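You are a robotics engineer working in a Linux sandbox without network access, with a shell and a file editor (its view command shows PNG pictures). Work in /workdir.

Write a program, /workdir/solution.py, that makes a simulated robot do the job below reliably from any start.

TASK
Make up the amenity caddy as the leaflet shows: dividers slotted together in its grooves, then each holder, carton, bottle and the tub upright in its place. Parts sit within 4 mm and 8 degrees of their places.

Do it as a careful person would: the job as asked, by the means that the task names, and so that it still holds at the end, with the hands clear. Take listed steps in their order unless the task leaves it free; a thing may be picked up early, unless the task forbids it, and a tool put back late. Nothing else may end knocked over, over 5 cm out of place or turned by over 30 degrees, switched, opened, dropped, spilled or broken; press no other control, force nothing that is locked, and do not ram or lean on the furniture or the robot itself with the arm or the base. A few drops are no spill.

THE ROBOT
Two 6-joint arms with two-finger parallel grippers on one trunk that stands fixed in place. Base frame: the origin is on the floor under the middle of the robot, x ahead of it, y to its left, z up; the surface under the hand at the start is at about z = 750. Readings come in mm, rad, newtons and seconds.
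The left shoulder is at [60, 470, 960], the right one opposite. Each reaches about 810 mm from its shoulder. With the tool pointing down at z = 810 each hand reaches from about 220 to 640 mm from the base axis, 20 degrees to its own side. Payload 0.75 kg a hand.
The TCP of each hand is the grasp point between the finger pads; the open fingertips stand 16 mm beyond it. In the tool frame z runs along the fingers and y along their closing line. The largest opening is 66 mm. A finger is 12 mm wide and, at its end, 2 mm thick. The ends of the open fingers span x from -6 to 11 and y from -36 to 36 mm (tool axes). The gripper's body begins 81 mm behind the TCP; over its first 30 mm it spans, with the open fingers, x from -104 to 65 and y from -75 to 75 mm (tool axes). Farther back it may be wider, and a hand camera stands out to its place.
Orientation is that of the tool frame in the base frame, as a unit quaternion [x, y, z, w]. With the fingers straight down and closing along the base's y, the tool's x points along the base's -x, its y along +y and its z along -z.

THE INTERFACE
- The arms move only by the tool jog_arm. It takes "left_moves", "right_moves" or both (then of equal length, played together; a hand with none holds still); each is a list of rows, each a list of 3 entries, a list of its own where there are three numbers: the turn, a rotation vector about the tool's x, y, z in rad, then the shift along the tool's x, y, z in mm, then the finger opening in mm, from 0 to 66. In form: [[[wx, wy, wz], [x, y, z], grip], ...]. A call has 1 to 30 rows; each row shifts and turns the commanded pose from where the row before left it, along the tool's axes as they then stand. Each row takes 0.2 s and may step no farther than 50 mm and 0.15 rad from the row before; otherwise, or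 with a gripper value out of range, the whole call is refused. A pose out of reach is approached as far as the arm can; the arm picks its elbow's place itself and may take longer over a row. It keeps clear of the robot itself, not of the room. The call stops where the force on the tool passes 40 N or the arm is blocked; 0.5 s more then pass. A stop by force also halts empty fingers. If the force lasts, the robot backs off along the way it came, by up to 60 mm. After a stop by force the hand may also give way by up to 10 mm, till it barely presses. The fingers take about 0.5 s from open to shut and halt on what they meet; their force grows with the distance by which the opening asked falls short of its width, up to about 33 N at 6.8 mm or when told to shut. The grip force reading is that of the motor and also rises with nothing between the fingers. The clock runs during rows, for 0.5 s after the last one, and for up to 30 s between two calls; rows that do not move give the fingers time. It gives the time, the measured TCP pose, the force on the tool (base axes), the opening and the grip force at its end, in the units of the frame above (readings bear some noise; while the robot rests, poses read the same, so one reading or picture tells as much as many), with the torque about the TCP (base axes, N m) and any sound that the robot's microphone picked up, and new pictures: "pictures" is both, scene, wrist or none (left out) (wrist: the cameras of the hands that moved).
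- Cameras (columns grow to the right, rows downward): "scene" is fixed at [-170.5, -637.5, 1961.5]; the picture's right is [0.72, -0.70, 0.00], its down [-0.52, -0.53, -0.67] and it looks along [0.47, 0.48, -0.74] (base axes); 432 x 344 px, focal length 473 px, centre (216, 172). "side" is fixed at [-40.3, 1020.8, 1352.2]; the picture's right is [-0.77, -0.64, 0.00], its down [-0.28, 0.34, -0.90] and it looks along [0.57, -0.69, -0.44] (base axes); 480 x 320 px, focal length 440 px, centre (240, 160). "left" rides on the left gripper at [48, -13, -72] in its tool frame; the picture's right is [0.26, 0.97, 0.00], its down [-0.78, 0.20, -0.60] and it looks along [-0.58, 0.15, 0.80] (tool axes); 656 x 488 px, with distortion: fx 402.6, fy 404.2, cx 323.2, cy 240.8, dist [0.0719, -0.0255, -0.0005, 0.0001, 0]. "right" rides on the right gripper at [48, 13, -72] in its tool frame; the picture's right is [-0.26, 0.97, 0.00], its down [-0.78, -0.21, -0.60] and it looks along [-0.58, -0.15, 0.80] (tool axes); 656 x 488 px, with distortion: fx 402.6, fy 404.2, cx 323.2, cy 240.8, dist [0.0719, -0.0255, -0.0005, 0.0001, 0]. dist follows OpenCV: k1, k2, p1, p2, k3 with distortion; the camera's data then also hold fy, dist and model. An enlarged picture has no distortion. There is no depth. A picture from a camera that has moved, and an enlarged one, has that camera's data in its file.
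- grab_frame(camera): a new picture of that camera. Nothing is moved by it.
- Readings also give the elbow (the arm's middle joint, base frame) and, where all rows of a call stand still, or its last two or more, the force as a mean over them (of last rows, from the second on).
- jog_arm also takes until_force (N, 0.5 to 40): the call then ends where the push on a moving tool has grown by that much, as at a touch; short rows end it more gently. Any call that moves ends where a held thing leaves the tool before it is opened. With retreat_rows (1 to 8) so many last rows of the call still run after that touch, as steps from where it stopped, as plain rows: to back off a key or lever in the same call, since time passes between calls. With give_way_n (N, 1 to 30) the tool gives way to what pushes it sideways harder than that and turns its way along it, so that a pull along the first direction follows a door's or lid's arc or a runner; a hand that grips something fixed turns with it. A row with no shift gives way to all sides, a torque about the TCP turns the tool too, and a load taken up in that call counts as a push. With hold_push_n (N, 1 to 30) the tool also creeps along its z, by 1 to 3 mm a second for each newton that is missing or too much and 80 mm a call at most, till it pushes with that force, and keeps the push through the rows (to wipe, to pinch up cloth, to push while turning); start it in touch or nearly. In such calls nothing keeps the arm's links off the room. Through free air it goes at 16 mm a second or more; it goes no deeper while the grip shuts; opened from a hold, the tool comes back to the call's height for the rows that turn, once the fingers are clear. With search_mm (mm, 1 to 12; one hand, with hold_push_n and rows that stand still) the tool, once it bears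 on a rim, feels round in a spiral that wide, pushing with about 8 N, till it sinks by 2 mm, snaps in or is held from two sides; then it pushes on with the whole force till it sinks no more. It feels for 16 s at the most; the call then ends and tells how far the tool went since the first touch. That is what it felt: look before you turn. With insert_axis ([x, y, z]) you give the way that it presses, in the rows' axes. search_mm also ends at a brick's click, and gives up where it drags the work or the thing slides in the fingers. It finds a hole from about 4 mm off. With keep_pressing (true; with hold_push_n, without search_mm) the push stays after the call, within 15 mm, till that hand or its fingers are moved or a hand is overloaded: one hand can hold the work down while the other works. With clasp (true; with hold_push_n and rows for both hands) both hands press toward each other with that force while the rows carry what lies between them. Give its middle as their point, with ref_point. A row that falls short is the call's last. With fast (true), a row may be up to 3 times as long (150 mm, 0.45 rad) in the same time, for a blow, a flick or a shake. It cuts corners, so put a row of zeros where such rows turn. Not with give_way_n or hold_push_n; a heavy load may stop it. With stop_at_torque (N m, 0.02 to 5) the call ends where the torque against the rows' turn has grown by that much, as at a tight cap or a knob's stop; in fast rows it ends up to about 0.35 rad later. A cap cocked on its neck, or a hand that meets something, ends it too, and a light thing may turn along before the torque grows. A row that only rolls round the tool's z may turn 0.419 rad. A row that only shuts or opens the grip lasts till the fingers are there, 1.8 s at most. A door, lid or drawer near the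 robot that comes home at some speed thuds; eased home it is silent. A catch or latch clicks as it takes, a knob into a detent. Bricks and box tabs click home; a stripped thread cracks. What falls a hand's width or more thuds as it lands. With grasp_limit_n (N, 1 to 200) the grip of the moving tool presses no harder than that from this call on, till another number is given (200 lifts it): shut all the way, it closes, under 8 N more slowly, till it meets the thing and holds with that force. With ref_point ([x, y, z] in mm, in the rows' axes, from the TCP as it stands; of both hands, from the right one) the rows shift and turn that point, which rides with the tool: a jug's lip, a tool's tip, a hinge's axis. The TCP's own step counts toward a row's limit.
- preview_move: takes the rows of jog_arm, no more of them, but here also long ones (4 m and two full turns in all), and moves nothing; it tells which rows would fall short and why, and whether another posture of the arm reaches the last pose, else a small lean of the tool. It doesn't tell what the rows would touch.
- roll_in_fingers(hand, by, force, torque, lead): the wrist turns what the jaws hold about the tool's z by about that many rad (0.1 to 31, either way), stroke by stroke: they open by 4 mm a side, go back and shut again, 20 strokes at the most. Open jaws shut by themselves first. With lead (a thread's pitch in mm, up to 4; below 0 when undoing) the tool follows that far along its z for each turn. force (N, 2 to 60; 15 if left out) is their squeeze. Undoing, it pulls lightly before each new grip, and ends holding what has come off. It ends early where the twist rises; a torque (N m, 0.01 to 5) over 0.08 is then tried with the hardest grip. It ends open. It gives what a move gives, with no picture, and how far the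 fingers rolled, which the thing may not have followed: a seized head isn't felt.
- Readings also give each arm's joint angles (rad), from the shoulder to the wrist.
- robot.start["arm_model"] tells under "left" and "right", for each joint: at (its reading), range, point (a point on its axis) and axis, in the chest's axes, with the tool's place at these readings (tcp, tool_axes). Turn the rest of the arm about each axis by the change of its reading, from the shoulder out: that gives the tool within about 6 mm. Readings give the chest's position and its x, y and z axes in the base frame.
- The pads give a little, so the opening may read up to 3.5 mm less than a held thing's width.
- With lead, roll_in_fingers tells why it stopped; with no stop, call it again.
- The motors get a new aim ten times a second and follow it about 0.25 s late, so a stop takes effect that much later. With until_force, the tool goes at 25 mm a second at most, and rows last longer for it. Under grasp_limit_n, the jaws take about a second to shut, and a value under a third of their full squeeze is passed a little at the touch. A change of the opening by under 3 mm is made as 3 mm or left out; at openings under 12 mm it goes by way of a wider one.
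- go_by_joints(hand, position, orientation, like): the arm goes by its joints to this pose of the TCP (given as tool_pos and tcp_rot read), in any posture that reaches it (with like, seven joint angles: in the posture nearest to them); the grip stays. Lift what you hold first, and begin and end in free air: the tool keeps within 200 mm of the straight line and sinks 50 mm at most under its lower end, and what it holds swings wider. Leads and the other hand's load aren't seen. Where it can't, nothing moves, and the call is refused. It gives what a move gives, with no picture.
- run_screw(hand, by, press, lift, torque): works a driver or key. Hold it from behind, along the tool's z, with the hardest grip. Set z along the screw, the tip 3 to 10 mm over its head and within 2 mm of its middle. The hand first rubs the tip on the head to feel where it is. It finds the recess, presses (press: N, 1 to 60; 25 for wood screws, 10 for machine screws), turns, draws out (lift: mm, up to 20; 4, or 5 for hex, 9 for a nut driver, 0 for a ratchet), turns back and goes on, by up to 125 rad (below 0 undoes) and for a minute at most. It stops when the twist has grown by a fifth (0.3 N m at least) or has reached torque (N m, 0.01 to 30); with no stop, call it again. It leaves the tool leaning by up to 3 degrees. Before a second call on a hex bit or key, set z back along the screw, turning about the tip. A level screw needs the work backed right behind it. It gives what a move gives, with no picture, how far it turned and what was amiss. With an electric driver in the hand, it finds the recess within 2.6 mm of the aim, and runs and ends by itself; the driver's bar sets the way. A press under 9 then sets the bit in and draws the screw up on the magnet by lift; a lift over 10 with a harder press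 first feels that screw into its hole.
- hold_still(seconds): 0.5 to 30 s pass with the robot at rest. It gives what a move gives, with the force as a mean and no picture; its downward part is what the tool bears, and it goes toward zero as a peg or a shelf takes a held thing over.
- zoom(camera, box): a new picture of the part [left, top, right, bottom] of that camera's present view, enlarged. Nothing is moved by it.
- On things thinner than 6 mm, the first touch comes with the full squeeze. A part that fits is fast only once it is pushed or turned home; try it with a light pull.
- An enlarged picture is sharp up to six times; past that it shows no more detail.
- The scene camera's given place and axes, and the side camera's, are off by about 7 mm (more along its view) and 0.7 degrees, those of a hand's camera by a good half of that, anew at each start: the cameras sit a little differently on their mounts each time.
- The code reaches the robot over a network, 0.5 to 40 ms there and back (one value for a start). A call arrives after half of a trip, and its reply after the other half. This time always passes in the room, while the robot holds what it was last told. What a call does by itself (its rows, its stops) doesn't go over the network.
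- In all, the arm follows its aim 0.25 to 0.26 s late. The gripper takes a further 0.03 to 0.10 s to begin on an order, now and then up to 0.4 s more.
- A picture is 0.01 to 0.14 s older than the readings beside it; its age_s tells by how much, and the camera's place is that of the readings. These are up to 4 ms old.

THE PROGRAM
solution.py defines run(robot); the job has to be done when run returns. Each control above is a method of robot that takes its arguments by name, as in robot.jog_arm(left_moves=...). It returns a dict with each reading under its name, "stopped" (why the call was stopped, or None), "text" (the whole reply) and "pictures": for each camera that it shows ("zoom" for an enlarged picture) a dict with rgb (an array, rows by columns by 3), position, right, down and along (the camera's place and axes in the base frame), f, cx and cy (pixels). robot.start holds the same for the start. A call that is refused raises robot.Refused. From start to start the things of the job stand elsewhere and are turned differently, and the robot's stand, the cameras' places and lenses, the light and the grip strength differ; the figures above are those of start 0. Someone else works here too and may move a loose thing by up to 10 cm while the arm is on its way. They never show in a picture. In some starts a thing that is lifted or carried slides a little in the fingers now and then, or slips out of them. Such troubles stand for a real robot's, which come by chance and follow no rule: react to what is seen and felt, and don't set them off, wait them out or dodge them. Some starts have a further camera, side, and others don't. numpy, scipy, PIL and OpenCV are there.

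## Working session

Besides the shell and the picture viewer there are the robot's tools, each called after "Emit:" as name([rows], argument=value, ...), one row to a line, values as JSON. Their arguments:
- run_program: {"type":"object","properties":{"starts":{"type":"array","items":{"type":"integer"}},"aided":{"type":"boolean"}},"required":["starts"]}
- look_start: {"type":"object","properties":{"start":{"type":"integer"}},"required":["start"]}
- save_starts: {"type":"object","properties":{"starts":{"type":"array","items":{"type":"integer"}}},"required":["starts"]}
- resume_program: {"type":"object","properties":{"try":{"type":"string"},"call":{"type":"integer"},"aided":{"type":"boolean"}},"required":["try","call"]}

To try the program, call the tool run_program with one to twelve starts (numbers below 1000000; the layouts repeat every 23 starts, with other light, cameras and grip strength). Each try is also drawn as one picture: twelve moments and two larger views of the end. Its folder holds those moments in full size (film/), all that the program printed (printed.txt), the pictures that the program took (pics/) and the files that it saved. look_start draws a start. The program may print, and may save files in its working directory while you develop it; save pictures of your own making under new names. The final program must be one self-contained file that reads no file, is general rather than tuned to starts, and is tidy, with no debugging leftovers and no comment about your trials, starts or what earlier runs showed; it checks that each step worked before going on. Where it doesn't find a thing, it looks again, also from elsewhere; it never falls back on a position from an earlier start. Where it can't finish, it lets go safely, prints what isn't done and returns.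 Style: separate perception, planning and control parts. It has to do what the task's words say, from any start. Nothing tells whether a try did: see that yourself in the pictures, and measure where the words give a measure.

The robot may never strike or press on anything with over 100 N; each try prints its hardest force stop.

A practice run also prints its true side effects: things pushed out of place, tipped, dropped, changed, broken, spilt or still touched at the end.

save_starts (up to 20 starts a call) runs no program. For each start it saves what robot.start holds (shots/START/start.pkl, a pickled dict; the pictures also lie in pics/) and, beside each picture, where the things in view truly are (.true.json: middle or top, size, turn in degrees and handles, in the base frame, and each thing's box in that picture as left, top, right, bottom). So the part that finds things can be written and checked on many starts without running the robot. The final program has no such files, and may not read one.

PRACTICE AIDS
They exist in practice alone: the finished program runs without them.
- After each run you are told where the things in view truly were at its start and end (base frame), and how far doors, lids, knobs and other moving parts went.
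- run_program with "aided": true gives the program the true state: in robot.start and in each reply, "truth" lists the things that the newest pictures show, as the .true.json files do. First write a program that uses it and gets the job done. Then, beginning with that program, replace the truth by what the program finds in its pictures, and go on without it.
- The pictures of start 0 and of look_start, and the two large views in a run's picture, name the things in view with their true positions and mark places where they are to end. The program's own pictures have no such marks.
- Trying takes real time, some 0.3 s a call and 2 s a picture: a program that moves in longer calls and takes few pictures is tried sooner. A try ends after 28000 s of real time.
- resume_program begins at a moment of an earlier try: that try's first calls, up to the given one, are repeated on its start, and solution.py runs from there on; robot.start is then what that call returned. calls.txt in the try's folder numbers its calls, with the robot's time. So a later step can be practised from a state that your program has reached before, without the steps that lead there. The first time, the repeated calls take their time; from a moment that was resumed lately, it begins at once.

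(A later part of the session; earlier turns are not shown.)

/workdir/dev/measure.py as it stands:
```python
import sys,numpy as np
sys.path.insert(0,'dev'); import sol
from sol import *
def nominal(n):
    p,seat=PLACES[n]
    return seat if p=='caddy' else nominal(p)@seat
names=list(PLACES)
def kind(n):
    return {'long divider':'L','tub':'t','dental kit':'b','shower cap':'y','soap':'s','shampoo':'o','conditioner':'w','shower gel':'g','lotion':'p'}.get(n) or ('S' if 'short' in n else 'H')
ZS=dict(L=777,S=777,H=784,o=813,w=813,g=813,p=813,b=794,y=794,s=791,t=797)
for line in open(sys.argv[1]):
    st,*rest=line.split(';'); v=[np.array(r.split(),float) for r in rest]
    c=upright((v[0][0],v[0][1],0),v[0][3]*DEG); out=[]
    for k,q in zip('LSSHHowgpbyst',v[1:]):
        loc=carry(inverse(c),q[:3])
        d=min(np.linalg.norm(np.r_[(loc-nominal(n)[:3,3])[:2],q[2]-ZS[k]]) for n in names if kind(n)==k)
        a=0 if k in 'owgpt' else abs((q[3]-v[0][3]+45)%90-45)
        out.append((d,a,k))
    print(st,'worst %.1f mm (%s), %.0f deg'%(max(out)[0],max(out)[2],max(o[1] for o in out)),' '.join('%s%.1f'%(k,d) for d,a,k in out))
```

View /workdir/tmp/chk228.png

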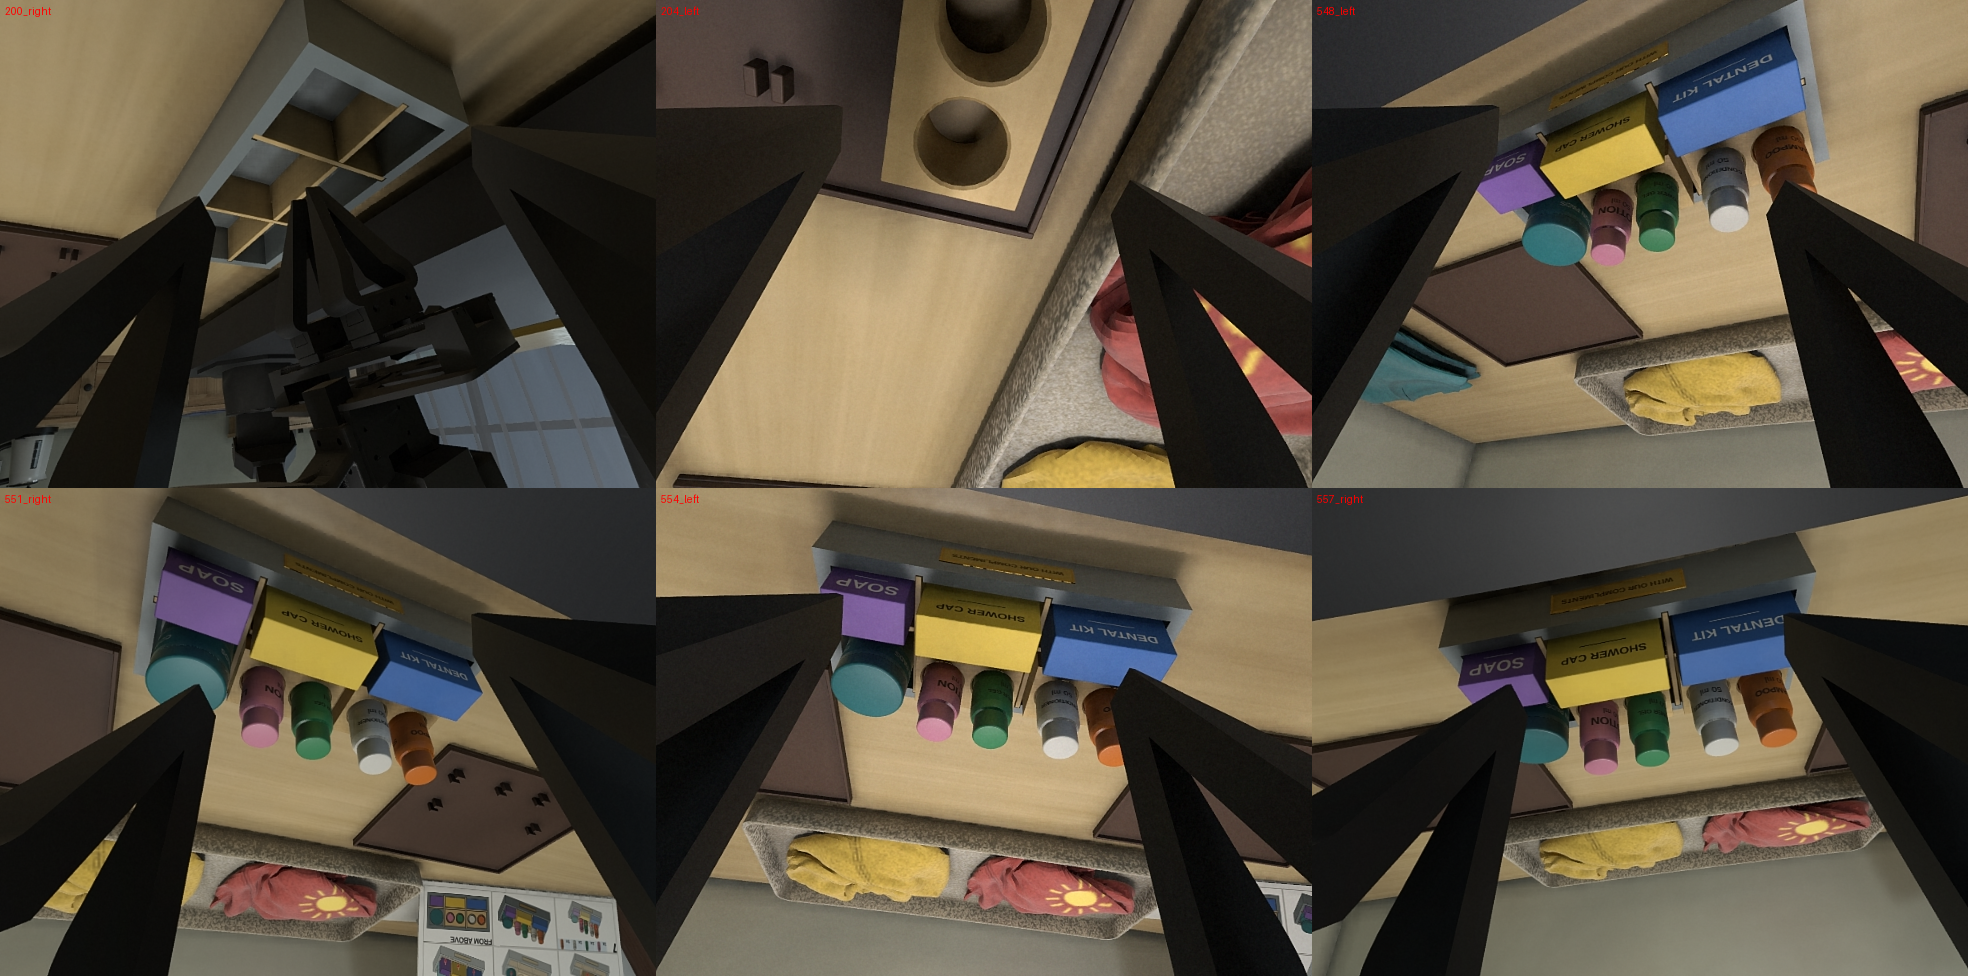

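```bash
cd /workdir && for s in 209 210 211 212 214 215; do echo 040/$s hold_still=$(grep -c hold_still runs/040_start$s/calls.txt) stopped=$(grep -c STOPPED runs/040_start$s/log.txt) $(grep -v "jog_arm$\|grab_frame$" runs/040_start$s/calls.txt | tr '\n' ';' | cut -c1-200); done; for s in $(seq 221 232); do echo 041/$s other-lines: $(grep -vc "jog_arm$\|grab_frame$" runs/041_start$s/calls.txt) calls $(wc -l < runs/041_start$s/calls.txt); done; cmp solution.py runs/041_start232/solution.py && echo "solution.py is the file that ran"
python3 - <<'E'
from PIL import Image, ImageDraw
import glob,os
W,H=492,366
im=Image.new('RGB',(4*W,3*H))
for i,s in enumerate(range(221,233)):
    calls=[l.split() for l in open(f'runs/041_start{s}/calls.txt')]
    ps=sorted(glob.glob(f'runs/041_start{s}/film/*.png'))
    p=Image.open(ps[-1]).convert('RGB'); 
    p=p.resize((W,H),Image.LANCZOS); ImageDraw.Draw(p).text((5,5),str(s),fill='yellow'); im.paste(p,(i%4*W,i//4*H))
im.save('tmp/ends041.png')
E
```

```text
040/209 hold_still=0 stopped=0
040/210 hold_still=1 stopped=1 256 358.0 s hold_still;
040/211 hold_still=1 stopped=1 391 560.5 s hold_still;
040/212 hold_still=0 stopped=0
040/214 hold_still=1 stopped=1 464 625.8 s hold_still;
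040/215 hold_still=1 stopped=1 492 648.6 s hold_still;
041/221 other-lines: 0 calls 560
041/222 other-lines: 0 calls 543
041/223 other-lines: 0 calls 514
041/224 other-lines: 0 calls 572
041/225 other-lines: 0 calls 553
041/226 other-lines: 0 calls 538
041/227 other-lines: 0 calls 581
041/228 other-lines: 0 calls 538
041/229 other-lines: 0 calls 589
041/230 other-lines: 0 calls 517
041/231 other-lines: 0 calls 560
041/232 other-lines: 0 calls 520
solution.py is the file that ran
```

View /workdir/tmp/ends041.png

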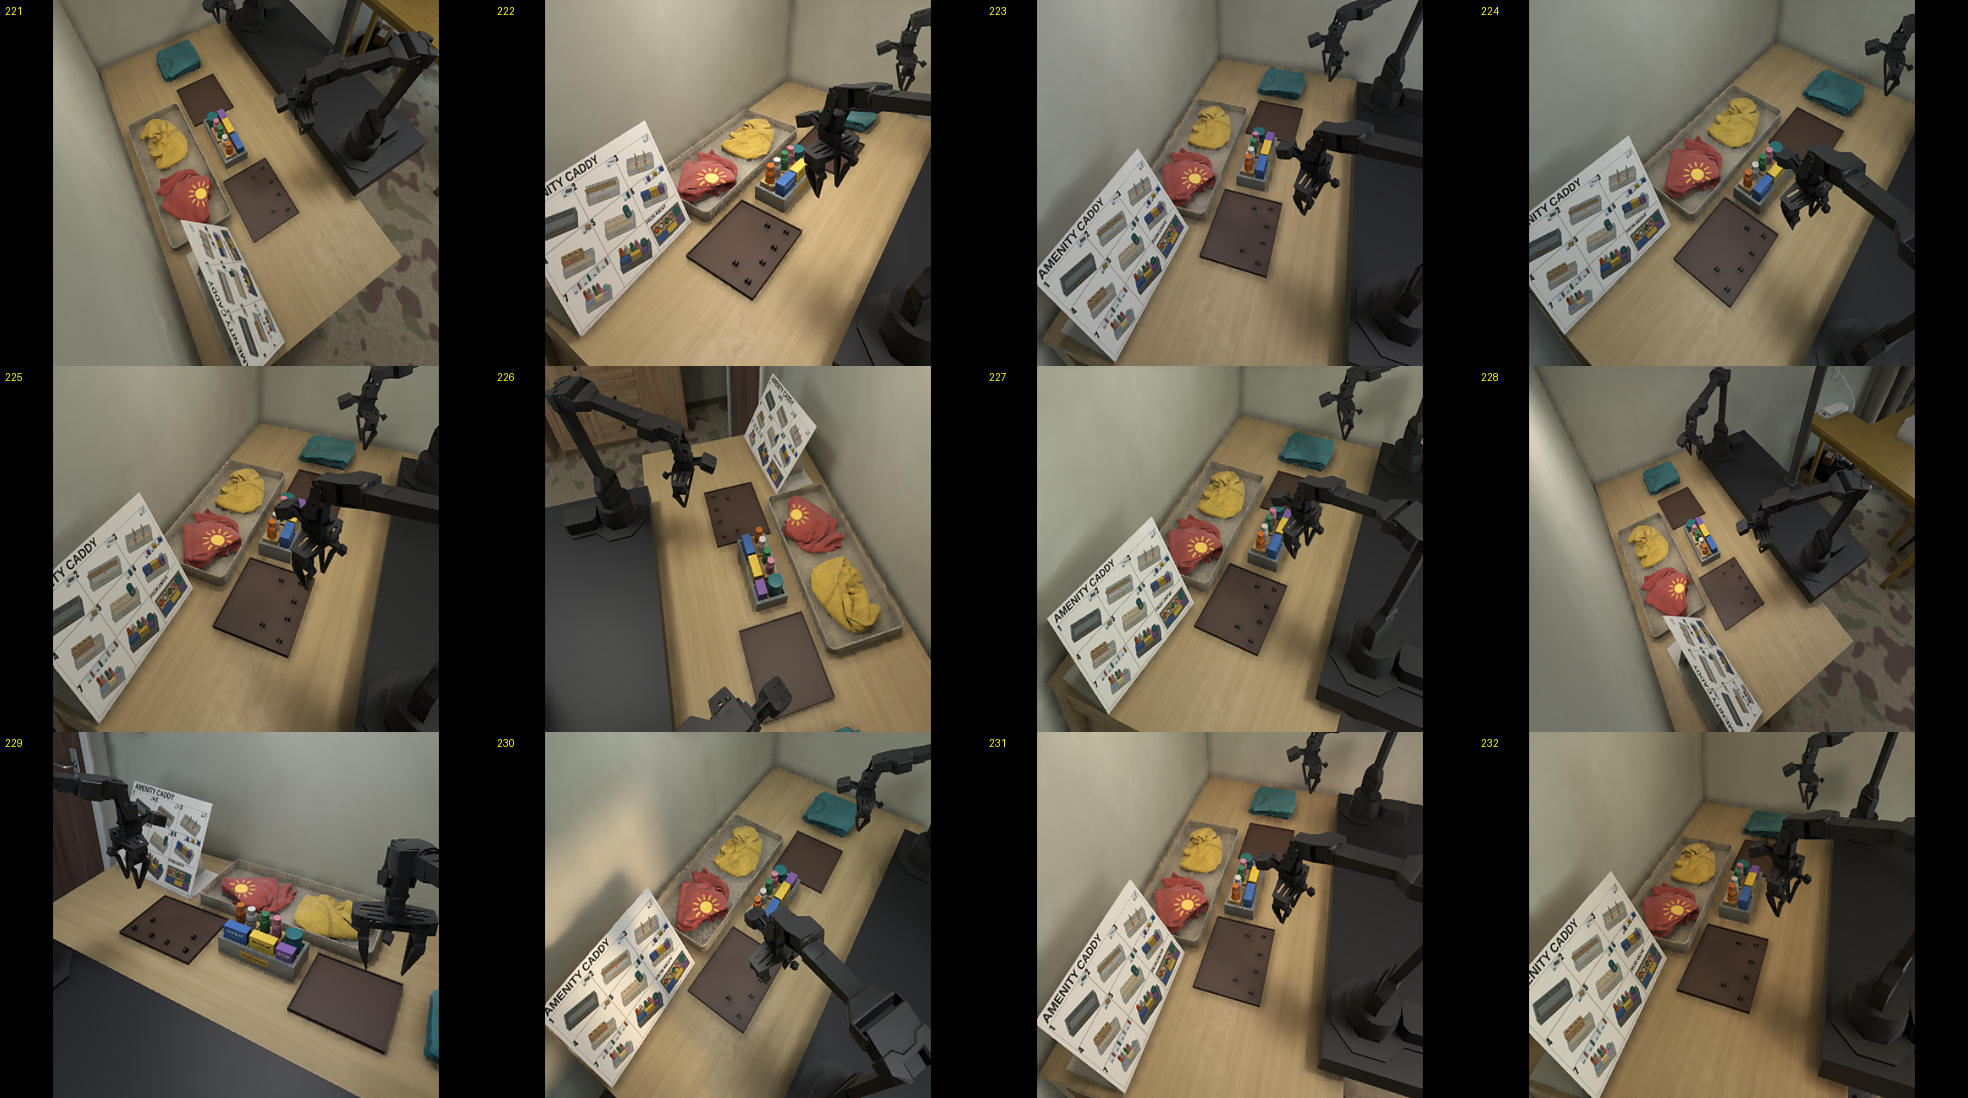

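Emit:
run_program(starts=[233,234,235,236,237,238,239,240,241,242,243,244])

```text
start 233: the program ran to its end; ended at 685 s after 503 calls; force stops 0; side effects: none; picture: runs/042_start233/film.png
truly, at the start (base frame, mm): amenity caddy middle [526.0, -13.0, 772.0], turned 90.0 degrees; long divider middle [467.0, 291.0, 772.0], turned -89.0 degrees; short divider middle [405.0, 358.0, 772.0], turned -89.0 degrees; short divider middle [408.0, 222.0, 772.0], turned -89.0 degrees; bottle holder middle [531.0, 350.0, 779.0], turned -98.0 degrees; bottle holder middle [547.0, 232.0, 779.0], turned -89.0 degrees; orange shampoo bottle middle [550.0, -324.0, 802.0], turned -90.0 degrees; white conditioner bottle middle [550.0, -208.0, 802.0], turned -90.0 degrees; green shower gel bottle middle [550.0, -382.0, 802.0], turned -90.0 degrees; pink lotion bottle middle [550.0, -266.0, 802.0], turned -90.0 degrees; blue dental kit carton middle [412.0, -350.0, 789.0], turned -90.0 degrees; yellow shower cap carton middle [412.0, -240.0, 789.0], turned -90.0 degrees; purple soap carton middle [472.0, -227.0, 786.0], turned -138.0 degrees; teal cotton pad tub middle [480.0, -350.0, 792.0], turned -90.0 degrees; toiletries tray middle [480.0, -295.0, 755.0], turned -90.0 degrees; fittings tray middle [484.0, 291.0, 759.0], turned -89.0 degrees
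truly, at the end (base frame, mm): amenity caddy middle [510.0, -6.0, 772.0], turned 91.0 degrees; long divider middle [521.0, -6.0, 777.0], turned 91.0 degrees; short divider middle [511.0, -36.0, 777.0], turned -179.0 degrees; short divider middle [509.0, 52.0, 777.0], turned -179.0 degrees; bottle holder middle [492.0, 6.0, 784.0], turned -89.0 degrees; bottle holder middle [493.0, -80.0, 784.0], turned -90.0 degrees; orange shampoo bottle middle [492.0, -99.0, 813.0], turned -93.0 degrees; white conditioner bottle middle [493.0, -60.0, 813.0], turned -133.0 degrees; green shower gel bottle middle [492.0, -14.0, 813.0], turned -42.0 degrees; pink lotion bottle middle [491.0, 25.0, 813.0], turned -16.0 degrees; blue dental kit carton middle [541.0, -79.0, 794.0], turned -90.0 degrees; yellow shower cap carton middle [539.0, 7.0, 794.0], turned -89.0 degrees; purple soap carton middle [538.0, 81.0, 791.0], turned 92.0 degrees; teal cotton pad tub middle [489.0, 81.0, 797.0], turned -14.0 degrees; toiletries tray middle [480.0, -295.0, 755.0], turned -90.0 degrees; fittings tray middle [483.0, 291.0, 759.0], turned -89.0 degrees

start 234: the program ran to its end; ended at 880 s after 638 calls; force stops 0; side effects: none; picture: runs/042_start234/film.png
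truly, at the start (base frame, mm): amenity caddy middle [533.0, 143.0, 772.0], turned -93.0 degrees; long divider middle [463.0, 435.0, 772.0], turned -90.0 degrees; short divider middle [404.0, 504.0, 772.0], turned -90.0 degrees; short divider middle [403.0, 368.0, 772.0], turned -90.0 degrees; bottle holder middle [545.0, 511.0, 779.0], turned -18.0 degrees; bottle holder middle [525.0, 395.0, 779.0], turned -100.0 degrees; orange shampoo bottle middle [550.0, -174.0, 802.0], turned -90.0 degrees; white conditioner bottle middle [550.0, -58.0, 802.0], turned -90.0 degrees; green shower gel bottle middle [550.0, -232.0, 802.0], turned -90.0 degrees; pink lotion bottle middle [550.0, -116.0, 802.0], turned -90.0 degrees; blue dental kit carton middle [412.0, -200.0, 789.0], turned -90.0 degrees; yellow shower cap carton middle [412.0, -90.0, 789.0], turned -90.0 degrees; purple soap carton middle [487.0, -65.0, 786.0], turned -139.0 degrees; teal cotton pad tub middle [472.0, -151.0, 792.0], turned -11.0 degrees; toiletries tray middle [480.0, -145.0, 755.0], turned -90.0 degrees; fittings tray middle [482.0, 435.0, 759.0], turned -90.0 degrees
truly, at the end (base frame, mm): amenity caddy middle [526.0, 137.0, 772.0], turned -91.0 degrees; long divider middle [516.0, 136.0, 777.0], turned -91.0 degrees; short divider middle [526.0, 166.0, 777.0], turned -1.0 degrees; short divider middle [525.0, 78.0, 777.0], turned -1.0 degrees; bottle holder middle [547.0, 122.0, 784.0], turned -91.0 degrees; bottle holder middle [547.0, 211.0, 784.0], turned 90.0 degrees; orange shampoo bottle middle [546.0, 230.0, 813.0], turned -31.0 degrees; white conditioner bottle middle [548.0, 192.0, 813.0], turned 15.0 degrees; green shower gel bottle middle [547.0, 142.0, 813.0], turned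 -62.0 degrees; pink lotion bottle middle [547.0, 102.0, 813.0], turned -62.0 degrees; blue dental kit carton middle [498.0, 208.0, 794.0], turned -90.0 degrees; yellow shower cap carton middle [498.0, 123.0, 794.0], turned -91.0 degrees; purple soap carton middle [496.0, 49.0, 791.0], turned -92.0 degrees; teal cotton pad tub middle [546.0, 47.0, 797.0], turned 32.0 degrees; folded teal t-shirt middle [505.0, -448.0, 781.0], turned -89.0 degrees; fittings tray middle [482.0, 435.0, 759.0], turned -90.0 degrees

start 235: the program ran to its end; ended at 747 s after 540 calls; force stops 0; side effects: none; picture: runs/042_start235/film.png
truly, at the start (base frame, mm): amenity caddy middle [514.0, -58.0, 772.0], turned -89.0 degrees; long divider middle [466.0, 239.0, 772.0], turned -90.0 degrees; short divider middle [406.0, 307.0, 772.0], turned -90.0 degrees; short divider middle [405.0, 171.0, 772.0], turned -90.0 degrees; bottle holder middle [546.0, 299.0, 779.0], turned -90.0 degrees; bottle holder middle [546.0, 179.0, 779.0], turned -90.0 degrees; orange shampoo bottle middle [550.0, -377.0, 802.0], turned -90.0 degrees; white conditioner bottle middle [511.0, -257.0, 802.0], turned -123.0 degrees; green shower gel bottle middle [550.0, -435.0, 802.0], turned -90.0 degrees; pink lotion bottle middle [551.0, -319.0, 802.0], turned -90.0 degrees; blue dental kit carton middle [412.0, -401.0, 789.0], turned -90.0 degrees; yellow shower cap carton middle [413.0, -291.0, 789.0], turned -90.0 degrees; purple soap carton middle [494.0, -318.0, 786.0], turned -6.0 degrees; teal cotton pad tub middle [480.0, -402.0, 792.0], turned -90.0 degrees; fittings tray middle [484.0, 239.0, 759.0], turned -90.0 degrees; toiletries tray middle [481.0, -347.0, 755.0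], turned -90.0 degrees
truly, at the end (base frame, mm): amenity caddy middle [500.0, -56.0, 772.0], turned -89.0 degrees; long divider middle [490.0, -56.0, 777.0], turned -89.0 degrees; short divider middle [499.0, -27.0, 777.0], turned 1.0 degrees; short divider middle [501.0, -114.0, 777.0], turned 1.0 degrees; bottle holder middle [519.0, 17.0, 784.0], turned -88.0 degrees; bottle holder middle [521.0, -71.0, 784.0], turned -89.0 degrees; orange shampoo bottle middle [520.0, 37.0, 813.0], turned -45.0 degrees; white conditioner bottle middle [520.0, -2.0, 813.0], turned -90.0 degrees; green shower gel bottle middle [521.0, -52.0, 813.0], turned -30.0 degrees; pink lotion bottle middle [522.0, -90.0, 813.0], turned -47.0 degrees; blue dental kit carton middle [470.0, 15.0, 794.0], turned -88.0 degrees; yellow shower cap carton middle [471.0, -72.0, 794.0], turned -89.0 degrees; purple soap carton middle [473.0, -146.0, 791.0], turned 91.0 degrees; teal cotton pad tub middle [523.0, -145.0, 797.0], turned -44.0 degrees; toiletries tray middle [480.0, -347.0, 755.0], turned -90.0 degrees; fittings tray middle [482.0, 239.0, 759.0], turned -90.0 degrees

start 236: the program ran to its end; ended at 705 s after 509 calls; force stops 0; side effects: none; picture: runs/042_start236/film.png
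truly, at the start (base frame, mm): amenity caddy middle [530.0, 28.0, 772.0], turned -84.0 degrees; long divider middle [462.0, 340.0, 772.0], turned -90.0 degrees; short divider middle [402.0, 408.0, 772.0], turned -90.0 degrees; short divider middle [402.0, 272.0, 772.0], turned -90.0 degrees; bottle holder middle [542.0, 400.0, 779.0], turned -90.0 degrees; bottle holder middle [542.0, 280.0, 779.0], turned -90.0 degrees; orange shampoo bottle middle [556.0, -282.0, 802.0], turned -89.0 degrees; white conditioner bottle middle [554.0, -166.0, 802.0], turned -89.0 degrees; green shower gel bottle middle [556.0, -340.0, 802.0], turned -89.0 degrees; pink lotion bottle middle [555.0, -224.0, 802.0], turned -89.0 degrees; blue dental kit carton middle [418.0, -310.0, 789.0], turned -89.0 degrees; yellow shower cap carton middle [416.0, -200.0, 789.0], turned -89.0 degrees; purple soap carton middle [484.0, -194.0, 786.0], turned -89.0 degrees; teal cotton pad tub middle [486.0, -309.0, 792.0], turned -89.0 degrees; toiletries tray middle [485.0, -254.0, 755.0], turned -89.0 degrees; fittings tray middle [480.0, 340.0, 759.0], turned -90.0 degrees
truly, at the end (base frame, mm): amenity caddy middle [521.0, 22.0, 772.0], turned -90.0 degrees; long divider middle [511.0, 22.0, 777.0], turned -90.0 degrees; short divider middle [521.0, 51.0, 777.0], turned 0.0 degrees; short divider middle [521.0, -37.0, 777.0], turned 0.0 degrees; bottle holder middle [541.0, 7.0, 784.0], turned -91.0 degrees; bottle holder middle [542.0, 94.0, 784.0], turned -90.0 degrees; orange shampoo bottle middle [542.0, 112.0, 813.0], turned -13.0 degrees; white conditioner bottle middle [543.0, 75.0, 813.0], turned -29.0 degrees; green shower gel bottle middle [542.0, 28.0, 813.0], turned -45.0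 degrees; pink lotion bottle middle [541.0, -11.0, 813.0], turned -60.0 degrees; blue dental kit carton middle [493.0, 96.0, 794.0], turned -90.0 degrees; yellow shower cap carton middle [492.0, 6.0, 794.0], turned -91.0 degrees; purple soap carton middle [490.0, -66.0, 791.0], turned -90.0 degrees; teal cotton pad tub middle [542.0, -67.0, 797.0], turned -45.0 degrees; fittings tray middle [478.0, 340.0, 759.0], turned -90.0 degrees; toiletries tray middle [485.0, -254.0, 755.0], turned -89.0 degrees

start 237: the program ran to its end; ended at 836 s after 595 calls; force stops 0; side effects: none; picture: runs/042_start237/film.png
truly, at the start (base frame, mm): amenity caddy middle [511.0, 54.0, 772.0], turned -86.0 degrees; long divider middle [462.0, 340.0, 772.0], turned -90.0 degrees; short divider middle [402.0, 408.0, 772.0], turned -90.0 degrees; short divider middle [402.0, 272.0, 772.0], turned -90.0 degrees; bottle holder middle [542.0, 400.0, 779.0], turned -90.0 degrees; bottle holder middle [532.0, 303.0, 779.0], turned -20.0 degrees; orange shampoo bottle middle [550.0, -274.0, 802.0], turned -90.0 degrees; white conditioner bottle middle [550.0, -158.0, 802.0], turned -90.0 degrees; green shower gel bottle middle [550.0, -332.0, 802.0], turned -90.0 degrees; pink lotion bottle middle [550.0, -216.0, 802.0], turned -90.0 degrees; blue dental kit carton middle [412.0, -300.0, 789.0], turned -90.0 degrees; yellow shower cap carton middle [412.0, -190.0, 789.0], turned -90.0 degrees; purple soap carton middle [480.0, -185.0, 786.0], turned -90.0 degrees; teal cotton pad tub middle [480.0, -300.0, 792.0], turned -90.0 degrees; toiletries tray middle [480.0, -245.0, 755.0], turned -90.0 degrees; fittings tray middle [480.0, 340.0, 759.0], turned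 -90.0 degrees
truly, at the end (base frame, mm): amenity caddy middle [491.0, 54.0, 772.0], turned -93.0 degrees; long divider middle [481.0, 54.0, 777.0], turned -93.0 degrees; short divider middle [492.0, 83.0, 777.0], turned -3.0 degrees; short divider middle [488.0, -5.0, 777.0], turned -3.0 degrees; bottle holder middle [511.0, 37.0, 784.0], turned -93.0 degrees; bottle holder middle [515.0, 125.0, 784.0], turned -92.0 degrees; orange shampoo bottle middle [516.0, 145.0, 813.0], turned -48.0 degrees; white conditioner bottle middle [515.0, 107.0, 813.0], turned 14.0 degrees; green shower gel bottle middle [513.0, 56.0, 813.0], turned -48.0 degrees; pink lotion bottle middle [510.0, 17.0, 813.0], turned -49.0 degrees; blue dental kit carton middle [464.0, 129.0, 794.0], turned -92.0 degrees; yellow shower cap carton middle [461.0, 40.0, 794.0], turned -93.0 degrees; purple soap carton middle [456.0, -33.0, 791.0], turned -93.0 degrees; teal cotton pad tub middle [507.0, -34.0, 797.0], turned -47.0 degrees; fittings tray middle [477.0, 340.0, 759.0], turned -90.0 degrees; toiletries tray middle [480.0, -245.0, 755.0], turned -90.0 degrees

start 238: the program ran to its end; ended at 753 s after 550 calls; force stops 0; side effects: none; picture: runs/042_start238/film.png
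truly, at the start (base frame, mm): amenity caddy middle [523.0, 83.0, 772.0], turned -85.0 degrees; long divider middle [462.0, 386.0, 772.0], turned -90.0 degrees; short divider middle [402.0, 454.0, 772.0], turned -90.0 degrees; short divider middle [402.0, 318.0, 772.0], turned -90.0 degrees; bottle holder middle [542.0, 446.0, 779.0], turned -90.0 degrees; bottle holder middle [542.0, 326.0, 779.0], turned -90.0 degrees; orange shampoo bottle middle [550.0, -224.0, 802.0], turned -90.0 degrees; white conditioner bottle middle [550.0, -108.0, 802.0], turned -90.0 degrees; green shower gel bottle middle [550.0, -282.0, 802.0], turned -90.0 degrees; pink lotion bottle middle [550.0, -166.0, 802.0], turned -90.0 degrees; blue dental kit carton middle [412.0, -250.0, 789.0], turned -90.0 degrees; yellow shower cap carton middle [412.0, -140.0, 789.0], turned -90.0 degrees; purple soap carton middle [466.0, -123.0, 786.0], turned 103.0 degrees; teal cotton pad tub middle [489.0, -227.0, 792.0], turned 176.0 degrees; toiletries tray middle [480.0, -195.0, 755.0], turned -90.0 degrees; fittings tray middle [480.0, 386.0, 759.0], turned -90.0 degrees
truly, at the end (base frame, mm): amenity caddy middle [513.0, 76.0, 772.0], turned -90.0 degrees; long divider middle [503.0, 76.0, 777.0], turned -90.0 degrees; short divider middle [513.0, 18.0, 777.0], turned 0.0 degrees; short divider middle [513.0, 105.0, 777.0], turned 0.0 degrees; bottle holder middle [535.0, 60.0, 784.0], turned -90.0 degrees; bottle holder middle [534.0, 148.0, 784.0], turned -90.0 degrees; orange shampoo bottle middle [534.0, 168.0, 813.0], turned -27.0 degrees; white conditioner bottle middle [534.0, 128.0, 813.0], turned -45.0 degrees; green shower gel bottle middle [534.0, 80.0, 813.0], turned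 -45.0 degrees; pink lotion bottle middle [534.0, 42.0, 813.0], turned -61.0 degrees; blue dental kit carton middle [485.0, 150.0, 794.0], turned -90.0 degrees; yellow shower cap carton middle [485.0, 63.0, 794.0], turned -90.0 degrees; purple soap carton middle [483.0, -11.0, 791.0], turned 89.0 degrees; teal cotton pad tub middle [533.0, -12.0, 797.0], turned -156.0 degrees; fittings tray middle [481.0, 386.0, 759.0], turned -90.0 degrees; toiletries tray middle [480.0, -195.0, 755.0], turned -90.0 degrees

start 239: the program ran to its end; ended at 920 s after 662 calls; force stops 0; side effects: none; picture: runs/042_start239/film.png
truly, at the start (base frame, mm): amenity caddy middle [496.0, -64.0, 772.0], turned -96.0 degrees; long divider middle [463.0, 240.0, 772.0], turned -91.0 degrees; short divider middle [403.0, 308.0, 772.0], turned -91.0 degrees; short divider middle [402.0, 172.0, 772.0], turned -91.0 degrees; bottle holder middle [543.0, 299.0, 779.0], turned -91.0 degrees; bottle holder middle [528.0, 149.0, 779.0], turned 96.0 degrees; orange shampoo bottle middle [555.0, -368.0, 802.0], turned -89.0 degrees; white conditioner bottle middle [553.0, -252.0, 802.0], turned -89.0 degrees; green shower gel bottle middle [556.0, -426.0, 802.0], turned -89.0 degrees; pink lotion bottle middle [554.0, -310.0, 802.0], turned -89.0 degrees; blue dental kit carton middle [417.0, -396.0, 789.0], turned -89.0 degrees; yellow shower cap carton middle [415.0, -286.0, 789.0], turned -89.0 degrees; purple soap carton middle [498.0, -290.0, 786.0], turned -58.0 degrees; teal cotton pad tub middle [485.0, -395.0, 792.0], turned -89.0 degrees; fittings tray middle [481.0, 240.0, 759.0], turned -91.0 degrees; toiletries tray middle [484.0, -340.0, 755.0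], turned -89.0 degrees
truly, at the end (base frame, mm): amenity caddy middle [487.0, -60.0, 772.0], turned -89.0 degrees; long divider middle [477.0, -61.0, 777.0], turned -89.0 degrees; short divider middle [487.0, -31.0, 777.0], turned 1.0 degrees; short divider middle [488.0, -119.0, 777.0], turned 1.0 degrees; bottle holder middle [507.0, 12.0, 784.0], turned -89.0 degrees; bottle holder middle [509.0, -74.0, 784.0], turned 91.0 degrees; orange shampoo bottle middle [507.0, 32.0, 813.0], turned -7.0 degrees; white conditioner bottle middle [508.0, -6.0, 813.0], turned -29.0 degrees; green shower gel bottle middle [509.0, -54.0, 813.0], turned -28.0 degrees; pink lotion bottle middle [509.0, -93.0, 813.0], turned -44.0 degrees; blue dental kit carton middle [456.0, 14.0, 794.0], turned -89.0 degrees; yellow shower cap carton middle [458.0, -75.0, 794.0], turned -89.0 degrees; purple soap carton middle [460.0, -147.0, 791.0], turned -89.0 degrees; teal cotton pad tub middle [510.0, -148.0, 797.0], turned -42.0 degrees; toiletries tray middle [484.0, -340.0, 755.0], turned -89.0 degrees; fittings tray middle [479.0, 240.0, 759.0], turned -90.0 degrees

start 240: the program ran to its end; ended at 733 s after 539 calls; force stops 0; side effects: none; picture: runs/042_start240/film.png
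truly, at the start (base frame, mm): amenity caddy middle [566.0, 42.0, 772.0], turned -99.0 degrees; long divider middle [512.0, 340.0, 772.0], turned -90.0 degrees; short divider middle [452.0, 408.0, 772.0], turned -90.0 degrees; short divider middle [452.0, 272.0, 772.0], turned -90.0 degrees; bottle holder middle [591.0, 357.0, 779.0], turned -89.0 degrees; bottle holder middle [580.0, 239.0, 779.0], turned 173.0 degrees; orange shampoo bottle middle [600.0, -274.0, 802.0], turned -90.0 degrees; white conditioner bottle middle [600.0, -158.0, 802.0], turned -90.0 degrees; green shower gel bottle middle [600.0, -332.0, 802.0], turned -90.0 degrees; pink lotion bottle middle [543.0, -230.0, 802.0], turned 130.0 degrees; blue dental kit carton middle [462.0, -300.0, 789.0], turned -90.0 degrees; yellow shower cap carton middle [462.0, -190.0, 789.0], turned -90.0 degrees; purple soap carton middle [535.0, -165.0, 786.0], turned 151.0 degrees; teal cotton pad tub middle [526.0, -320.0, 792.0], turned -2.0 degrees; toiletries tray middle [530.0, -245.0, 755.0], turned -90.0 degrees; fittings tray middle [530.0, 340.0, 759.0], turned -90.0 degrees
truly, at the end (base frame, mm): amenity caddy middle [558.0, 30.0, 772.0], turned -91.0 degrees; long divider middle [547.0, 30.0, 777.0], turned -91.0 degrees; short divider middle [556.0, -28.0, 777.0], turned -1.0 degrees; short divider middle [558.0, 60.0, 777.0], turned -1.0 degrees; bottle holder middle [578.0, 14.0, 784.0], turned -91.0 degrees; bottle holder middle [579.0, 105.0, 784.0], turned 89.0 degrees; orange shampoo bottle middle [579.0, 125.0, 813.0], turned -6.0 degrees; white conditioner bottle middle [578.0, 85.0, 813.0], turned -77.0 degrees; green shower gel bottle middle [578.0, 33.0, 813.0], turned -46.0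 degrees; pink lotion bottle middle [579.0, -4.0, 813.0], turned 158.0 degrees; blue dental kit carton middle [530.0, 105.0, 794.0], turned -90.0 degrees; yellow shower cap carton middle [529.0, 16.0, 794.0], turned -91.0 degrees; purple soap carton middle [526.0, -58.0, 791.0], turned 88.0 degrees; teal cotton pad tub middle [577.0, -58.0, 797.0], turned 41.0 degrees; fittings tray middle [531.0, 340.0, 759.0], turned -90.0 degrees; toiletries tray middle [530.0, -245.0, 755.0], turned -90.0 degrees

start 241: the program ran to its end; ended at 786 s after 560 calls; force stops 0; side effects: none; picture: runs/042_start241/film.png
truly, at the start (base frame, mm): amenity caddy middle [562.0, 58.0, 772.0], turned -90.0 degrees; long divider middle [512.0, 340.0, 772.0], turned -90.0 degrees; short divider middle [452.0, 408.0, 772.0], turned -90.0 degrees; short divider middle [452.0, 272.0, 772.0], turned -90.0 degrees; bottle holder middle [592.0, 400.0, 779.0], turned -90.0 degrees; bottle holder middle [577.0, 274.0, 779.0], turned 33.0 degrees; orange shampoo bottle middle [605.0, -277.0, 802.0], turned -92.0 degrees; white conditioner bottle middle [608.0, -161.0, 802.0], turned -92.0 degrees; green shower gel bottle middle [603.0, -335.0, 802.0], turned -92.0 degrees; pink lotion bottle middle [589.0, -221.0, 802.0], turned 8.0 degrees; blue dental kit carton middle [466.0, -299.0, 789.0], turned -92.0 degrees; yellow shower cap carton middle [469.0, -189.0, 789.0], turned -92.0 degrees; purple soap carton middle [537.0, -186.0, 786.0], turned -92.0 degrees; teal cotton pad tub middle [534.0, -301.0, 792.0], turned -92.0 degrees; fittings tray middle [530.0, 340.0, 759.0], turned -90.0 degrees; folded teal t-shirt middle [555.0, -548.0, 781.0], turned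 -89.0 degrees
truly, at the end (base frame, mm): amenity caddy middle [549.0, 44.0, 772.0], turned -91.0 degrees; long divider middle [539.0, 44.0, 777.0], turned -91.0 degrees; short divider middle [547.0, -14.0, 777.0], turned -1.0 degrees; short divider middle [549.0, 74.0, 777.0], turned -1.0 degrees; bottle holder middle [570.0, 118.0, 784.0], turned 89.0 degrees; bottle holder middle [569.0, 28.0, 784.0], turned -91.0 degrees; orange shampoo bottle middle [571.0, 138.0, 813.0], turned -34.0 degrees; white conditioner bottle middle [570.0, 99.0, 813.0], turned 10.0 degrees; green shower gel bottle middle [569.0, 47.0, 813.0], turned -48.0 degrees; pink lotion bottle middle [569.0, 8.0, 813.0], turned 36.0 degrees; blue dental kit carton middle [522.0, 119.0, 794.0], turned -91.0 degrees; yellow shower cap carton middle [520.0, 31.0, 794.0], turned -91.0 degrees; purple soap carton middle [517.0, -44.0, 791.0], turned -92.0 degrees; teal cotton pad tub middle [567.0, -45.0, 797.0], turned -49.0 degrees; fittings tray middle [530.0, 340.0, 759.0], turned -90.0 degrees; toiletries tray middle [535.0, -246.0, 755.0], turned -92.0 degrees

start 242: the program ran to its end; ended at 774 s after 567 calls; force stops 0; side effects: none; picture: runs/042_start242/film.png
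truly, at the start (base frame, mm): amenity caddy middle [577.0, 83.0, 772.0], turned -97.0 degrees; long divider middle [517.0, 391.0, 772.0], turned -92.0 degrees; short divider middle [460.0, 461.0, 772.0], turned -92.0 degrees; short divider middle [455.0, 325.0, 772.0], turned -92.0 degrees; bottle holder middle [589.0, 442.0, 779.0], turned -104.0 degrees; bottle holder middle [595.0, 328.0, 779.0], turned -92.0 degrees; orange shampoo bottle middle [603.0, -233.0, 802.0], turned -91.0 degrees; white conditioner bottle middle [606.0, -117.0, 802.0], turned -91.0 degrees; green shower gel bottle middle [601.0, -291.0, 802.0], turned -91.0 degrees; pink lotion bottle middle [604.0, -175.0, 802.0], turned -91.0 degrees; blue dental kit carton middle [464.0, -255.0, 789.0], turned -91.0 degrees; yellow shower cap carton middle [467.0, -145.0, 789.0], turned -91.0 degrees; purple soap carton middle [552.0, -145.0, 786.0], turned 75.0 degrees; teal cotton pad tub middle [533.0, -285.0, 792.0], turned -28.0 degrees; toiletries tray middle [533.0, -202.0, 755.0], turned -91.0 degrees
truly, at the end (base frame, mm): amenity caddy middle [560.0, 77.0, 772.0], turned -91.0 degrees; long divider middle [550.0, 77.0, 777.0], turned -91.0 degrees; short divider middle [559.0, 19.0, 777.0], turned -1.0 degrees; short divider middle [560.0, 107.0, 777.0], turned -1.0 degrees; bottle holder middle [581.0, 61.0, 784.0], turned 89.0 degrees; bottle holder middle [582.0, 149.0, 784.0], turned 90.0 degrees; orange shampoo bottle middle [581.0, 169.0, 813.0], turned -31.0 degrees; white conditioner bottle middle [582.0, 130.0, 813.0], turned -3.0 degrees; green shower gel bottle middle [581.0, 80.0, 813.0], turned -47.0 degrees; pink lotion bottle middle [581.0, 42.0, 813.0], turned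 -34.0 degrees; blue dental kit carton middle [532.0, 150.0, 794.0], turned -91.0 degrees; yellow shower cap carton middle [531.0, 64.0, 794.0], turned -91.0 degrees; purple soap carton middle [528.0, -10.0, 791.0], turned 89.0 degrees; teal cotton pad tub middle [579.0, -11.0, 797.0], turned 14.0 degrees; fittings tray middle [536.0, 390.0, 759.0], turned -92.0 degrees; toiletries tray middle [533.0, -202.0, 755.0], turned -91.0 degrees

start 243: the program ran to its end; ended at 756 s after 556 calls; force stops 0; side effects: none; picture: runs/042_start243/film.png
truly, at the start (base frame, mm): amenity caddy middle [526.0, -58.0, 772.0], turned -94.0 degrees; long divider middle [472.0, 240.0, 772.0], turned -90.0 degrees; short divider middle [413.0, 308.0, 772.0], turned -90.0 degrees; short divider middle [412.0, 172.0, 772.0], turned -90.0 degrees; bottle holder middle [530.0, 300.0, 779.0], turned 72.0 degrees; bottle holder middle [531.0, 167.0, 779.0], turned 112.0 degrees; orange shampoo bottle middle [550.0, -374.0, 802.0], turned -90.0 degrees; white conditioner bottle middle [550.0, -258.0, 802.0], turned -90.0 degrees; green shower gel bottle middle [550.0, -432.0, 802.0], turned -90.0 degrees; pink lotion bottle middle [550.0, -316.0, 802.0], turned -90.0 degrees; blue dental kit carton middle [412.0, -400.0, 789.0], turned -90.0 degrees; yellow shower cap carton middle [412.0, -290.0, 789.0], turned -90.0 degrees; purple soap carton middle [462.0, -332.0, 786.0], turned 103.0 degrees; teal cotton pad tub middle [480.0, -400.0, 792.0], turned -90.0 degrees; toiletries tray middle [480.0, -345.0, 755.0], turned -90.0 degrees; fittings tray middle [490.0, 240.0, 759.0], turned -90.0 degrees
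truly, at the end (base frame, mm): amenity caddy middle [511.0, -56.0, 772.0], turned -88.0 degrees; long divider middle [501.0, -57.0, 777.0], turned -88.0 degrees; short divider middle [510.0, -27.0, 777.0], turned 2.0 degrees; short divider middle [513.0, -115.0, 777.0], turned 2.0 degrees; bottle holder middle [528.0, 18.0, 784.0], turned 91.0 degrees; bottle holder middle [533.0, -71.0, 784.0], turned 92.0 degrees; orange shampoo bottle middle [529.0, 39.0, 813.0], turned -12.0 degrees; white conditioner bottle middle [529.0, -1.0, 813.0], turned -13.0 degrees; green shower gel bottle middle [533.0, -51.0, 813.0], turned -28.0 degrees; pink lotion bottle middle [534.0, -91.0, 813.0], turned -43.0 degrees; blue dental kit carton middle [480.0, 16.0, 794.0], turned -88.0 degrees; yellow shower cap carton middle [484.0, -72.0, 794.0], turned -88.0 degrees; purple soap carton middle [486.0, -144.0, 791.0], turned 91.0 degrees; teal cotton pad tub middle [535.0, -145.0, 797.0], turned 3.0 degrees; toiletries tray middle [480.0, -345.0, 755.0], turned -90.0 degrees; fittings tray middle [488.0, 240.0, 759.0], turned -90.0 degrees

start 244: the program ran to its end; ended at 737 s after 538 calls; force stops 0; side effects: none; picture: runs/042_start244/film.png
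truly, at the start (base frame, mm): amenity caddy middle [554.0, 84.0, 772.0], turned -93.0 degrees; long divider middle [512.0, 390.0, 772.0], turned -90.0 degrees; short divider middle [452.0, 458.0, 772.0], turned -90.0 degrees; short divider middle [452.0, 322.0, 772.0], turned -90.0 degrees; bottle holder middle [584.0, 476.0, 779.0], turned -62.0 degrees; bottle holder middle [587.0, 307.0, 779.0], turned -52.0 degrees; orange shampoo bottle middle [600.0, -224.0, 802.0], turned -90.0 degrees; white conditioner bottle middle [600.0, -108.0, 802.0], turned -90.0 degrees; green shower gel bottle middle [600.0, -282.0, 802.0], turned -90.0 degrees; pink lotion bottle middle [600.0, -166.0, 802.0], turned -90.0 degrees; blue dental kit carton middle [462.0, -250.0, 789.0], turned -90.0 degrees; yellow shower cap carton middle [462.0, -140.0, 789.0], turned -90.0 degrees; purple soap carton middle [534.0, -154.0, 786.0], turned -127.0 degrees; teal cotton pad tub middle [530.0, -250.0, 792.0], turned -90.0 degrees; toiletries tray middle [530.0, -195.0, 755.0], turned -90.0 degrees
truly, at the end (base frame, mm): amenity caddy middle [541.0, 78.0, 772.0], turned -92.0 degrees; long divider middle [531.0, 79.0, 777.0], turned -92.0 degrees; short divider middle [539.0, 20.0, 777.0], turned -2.0 degrees; short divider middle [542.0, 108.0, 777.0], turned -2.0 degrees; bottle holder middle [562.0, 62.0, 784.0], turned -92.0 degrees; bottle holder middle [564.0, 150.0, 784.0], turned -92.0 degrees; orange shampoo bottle middle [565.0, 168.0, 813.0], turned -17.0 degrees; white conditioner bottle middle [564.0, 131.0, 813.0], turned -3.0 degrees; green shower gel bottle middle [563.0, 81.0, 813.0], turned -45.0 degrees; pink lotion bottle middle [562.0, 42.0, 813.0], turned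 -33.0 degrees; blue dental kit carton middle [515.0, 154.0, 794.0], turned -92.0 degrees; yellow shower cap carton middle [512.0, 66.0, 794.0], turned -93.0 degrees; purple soap carton middle [510.0, -10.0, 791.0], turned 87.0 degrees; teal cotton pad tub middle [560.0, -10.0, 797.0], turned -63.0 degrees; fittings tray middle [531.0, 390.0, 759.0], turned -90.0 degrees; toiletries tray middle [530.0, -195.0, 755.0], turned -90.0 degrees
```

```bash
cd /workdir && cat > tmp/end042.txt <<'E'
233;510 -6 772 91;521 -6 777 91;511 -36 777 -179;509 52 777 -179;492 6 784 -89;493 -80 784 -90;492 -99 813 -93;493 -60 813 -133;492 -14 813 -42;491 25 813 -16;541 -79 794 -90;539 7 794 -89;538 81 791 92;489 81 797 -14
234;526 137 772 -91;516 136 777 -91;526 166 777 -1;525 78 777 -1;547 122 784 -91;547 211 784 90;546 230 813 -31;548 192 813 15;547 142 813 -62;547 102 813 -62;498 208 794 -90;498 123 794 -91;496 49 791 -92;546 47 797 32
235;500 -56 772 -89;490 -56 777 -89;499 -27 777 1;501 -114 777 1;519 17 784 -88;521 -71 784 -89;520 37 813 -45;520 -2 813 -90;521 -52 813 -30;522 -90 813 -47;470 15 794 -88;471 -72 794 -89;473 -146 791 91;523 -145 797 -44
236;521 22 772 -90;511 22 777 -90;521 51 777 0;521 -37 777 0;541 7 784 -91;542 94 784 -90;542 112 813 -13;543 75 813 -29;542 28 813 -45;541 -11 813 -60;493 96 794 -90;492 6 794 -91;490 -66 791 -90;542 -67 797 -45
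237;491 54 772 -93;481 54 777 -93;492 83 777 -3;488 -5 777 -3;511 37 784 -93;515 125 784 -92;516 145 813 -48;515 107 813 14;513 56 813 -48;510 17 813 -49;464 129 794 -92;461 40 794 -93;456 -33 791 -93;507 -34 797 -47
238;513 76 772 -90;503 76 777 -90;513 18 777 0;513 105 777 0;535 60 784 -90;534 148 784 -90;534 168 813 -27;534 128 813 -45;534 80 813 -45;534 42 813 -61;485 150 794 -90;485 63 794 -90;483 -11 791 89;533 -12 797 -156
239;487 -60 772 -89;477 -61 777 -89;487 -31 777 1;488 -119 777 1;507 12 784 -89;509 -74 784 91;507 32 813 -7;508 -6 813 -29;509 -54 813 -28;509 -93 813 -44;456 14 794 -89;458 -75 794 -89;460 -147 791 -89;510 -148 797 -42
240;558 30 772 -91;547 30 777 -91;556 -28 777 -1;558 60 777 -1;578 14 784 -91;579 105 784 89;579 125 813 -6;578 85 813 -77;578 33 813 -46;579 -4 813 158;530 105 794 -90;529 16 794 -91;526 -58 791 88;577 -58 797 41
241;549 44 772 -91;539 44 777 -91;547 -14 777 -1;549 74 777 -1;570 118 784 89;569 28 784 -91;571 138 813 -34;570 99 813 10;569 47 813 -48;569 8 813 36;522 119 794 -91;520 31 794 -91;517 -44 791 -92;567 -45 797 -49
242;560 77 772 -91;550 77 777 -91;559 19 777 -1;560 107 777 -1;581 61 784 89;582 149 784 90;581 169 813 -31;582 130 813 -3;581 80 813 -47;581 42 813 -34;532 150 794 -91;531 64 794 -91;528 -10 791 89;579 -11 797 14
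243;511 -56 772 -88;501 -57 777 -88;510 -27 777 2;513 -115 777 2;528 18 784 91;533 -71 784 92;529 39 813 -12;529 -1 813 -13;533 -51 813 -28;534 -91 813 -43;480 16 794 -88;484 -72 794 -88;486 -144 791 91;535 -145 797 3
244;541 78 772 -92;531 79 777 -92;539 20 777 -2;542 108 777 -2;562 62 784 -92;564 150 784 -92;565 168 813 -17;564 131 813 -3;563 81 813 -45;562 42 813 -33;515 154 794 -92;512 66 794 -93;510 -10 791 87;560 -10 797 -63
E
python3 dev/measure.py tmp/end042.txt; for s in $(seq 233 244); do echo $s "printed: [$(cat runs/042_start$s/printed.txt | head -3)]" $(grep -v "jog_arm$\|grab_frame$" runs/042_start$s/calls.txt | tr '\n' ';'); done; cmp solution.py runs/042_start244/solution.py && cmp solution.py tmp/final_a.py && echo same file
python3 - <<'E'
from PIL import Image, ImageDraw
import glob
W,H=492,366
im=Image.new('RGB',(4*W,3*H))
for i,s in enumerate(range(233,245)):
    p=Image.open(sorted(glob.glob(f'runs/042_start{s}/film/*.png'))[-1]).convert('RGB').resize((W,H),Image.LANCZOS)
    ImageDraw.Draw(p).text((5,5),str(s),fill='yellow'); im.paste(p,(i%4*W,i//4*H))
im.save('tmp/ends042.png')
E
```

```text
233 worst 3.4 mm (g), 1 deg L1.5 S0.7 S0.5 H3.3 H2.0 o0.9 w2.4 g3.4 p3.2 b0.2 y2.1 s1.8 t1.2
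234 worst 3.3 mm (b), 1 deg L1.3 S0.7 S0.5 H1.0 H0.8 o1.9 w1.4 g0.8 p1.5 b3.3 y2.0 s1.3 t1.9
235 worst 2.4 mm (b), 1 deg L0.5 S0.7 S0.5 H1.1 H1.0 o1.5 w0.9 g1.6 p1.2 b2.4 y1.1 s1.7 t1.6
236 worst 3.3 mm (o), 1 deg L0.5 S0.5 S0.5 H0.6 H1.9 o3.3 w2.2 g1.2 p1.0 b1.8 y1.7 s1.3 t1.1
237 worst 2.5 mm (g), 1 deg L0.7 S0.7 S0.6 H1.6 H1.6 o1.1 w0.9 g2.5 p2.1 b1.2 y1.2 s0.8 t1.3
238 worst 2.4 mm (w), 1 deg L0.5 S0.5 S0.5 H2.3 H1.9 o1.5 w2.4 g1.2 p0.8 b1.8 y2.3 s1.3 t0.4
239 worst 2.3 mm (H), 0 deg L1.0 S0.7 S0.5 H2.3 H1.5 o2.1 w1.8 g2.0 p1.3 b0.8 y0.5 s2.1 t1.2
240 worst 2.3 mm (o), 1 deg L1.5 S1.1 S0.7 H1.1 H1.7 o2.3 w1.6 g1.7 p1.4 b0.9 y1.0 s0.8 t0.7
241 worst 1.7 mm (p), 1 deg L0.5 S1.1 S0.7 H0.8 H1.1 o1.1 w1.1 g1.7 p1.7 b1.6 y1.4 s0.8 t0.8
242 worst 1.8 mm (g), 1 deg L0.5 S0.5 S0.7 H1.5 H1.5 o1.2 w1.2 g1.8 p1.5 b1.3 y1.4 s1.0 t0.7
243 worst 2.3 mm (p), 1 deg L0.8 S0.5 S0.5 H0.8 H1.7 o1.5 w0.4 g2.1 p2.3 b1.5 y2.3 s2.1 t1.7
244 worst 2.5 mm (o), 1 deg L0.8 S0.5 S0.5 H1.5 H1.0 o2.5 w1.0 g2.0 p2.4 b1.7 y1.9 s2.0 t2.1
233 printed: []
234 printed: []
235 printed: []
236 printed: []
237 printed: []
238 printed: []
239 printed: []
240 printed: []
241 printed: []
242 printed: []
243 printed: []
244 printed: []
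same file
```

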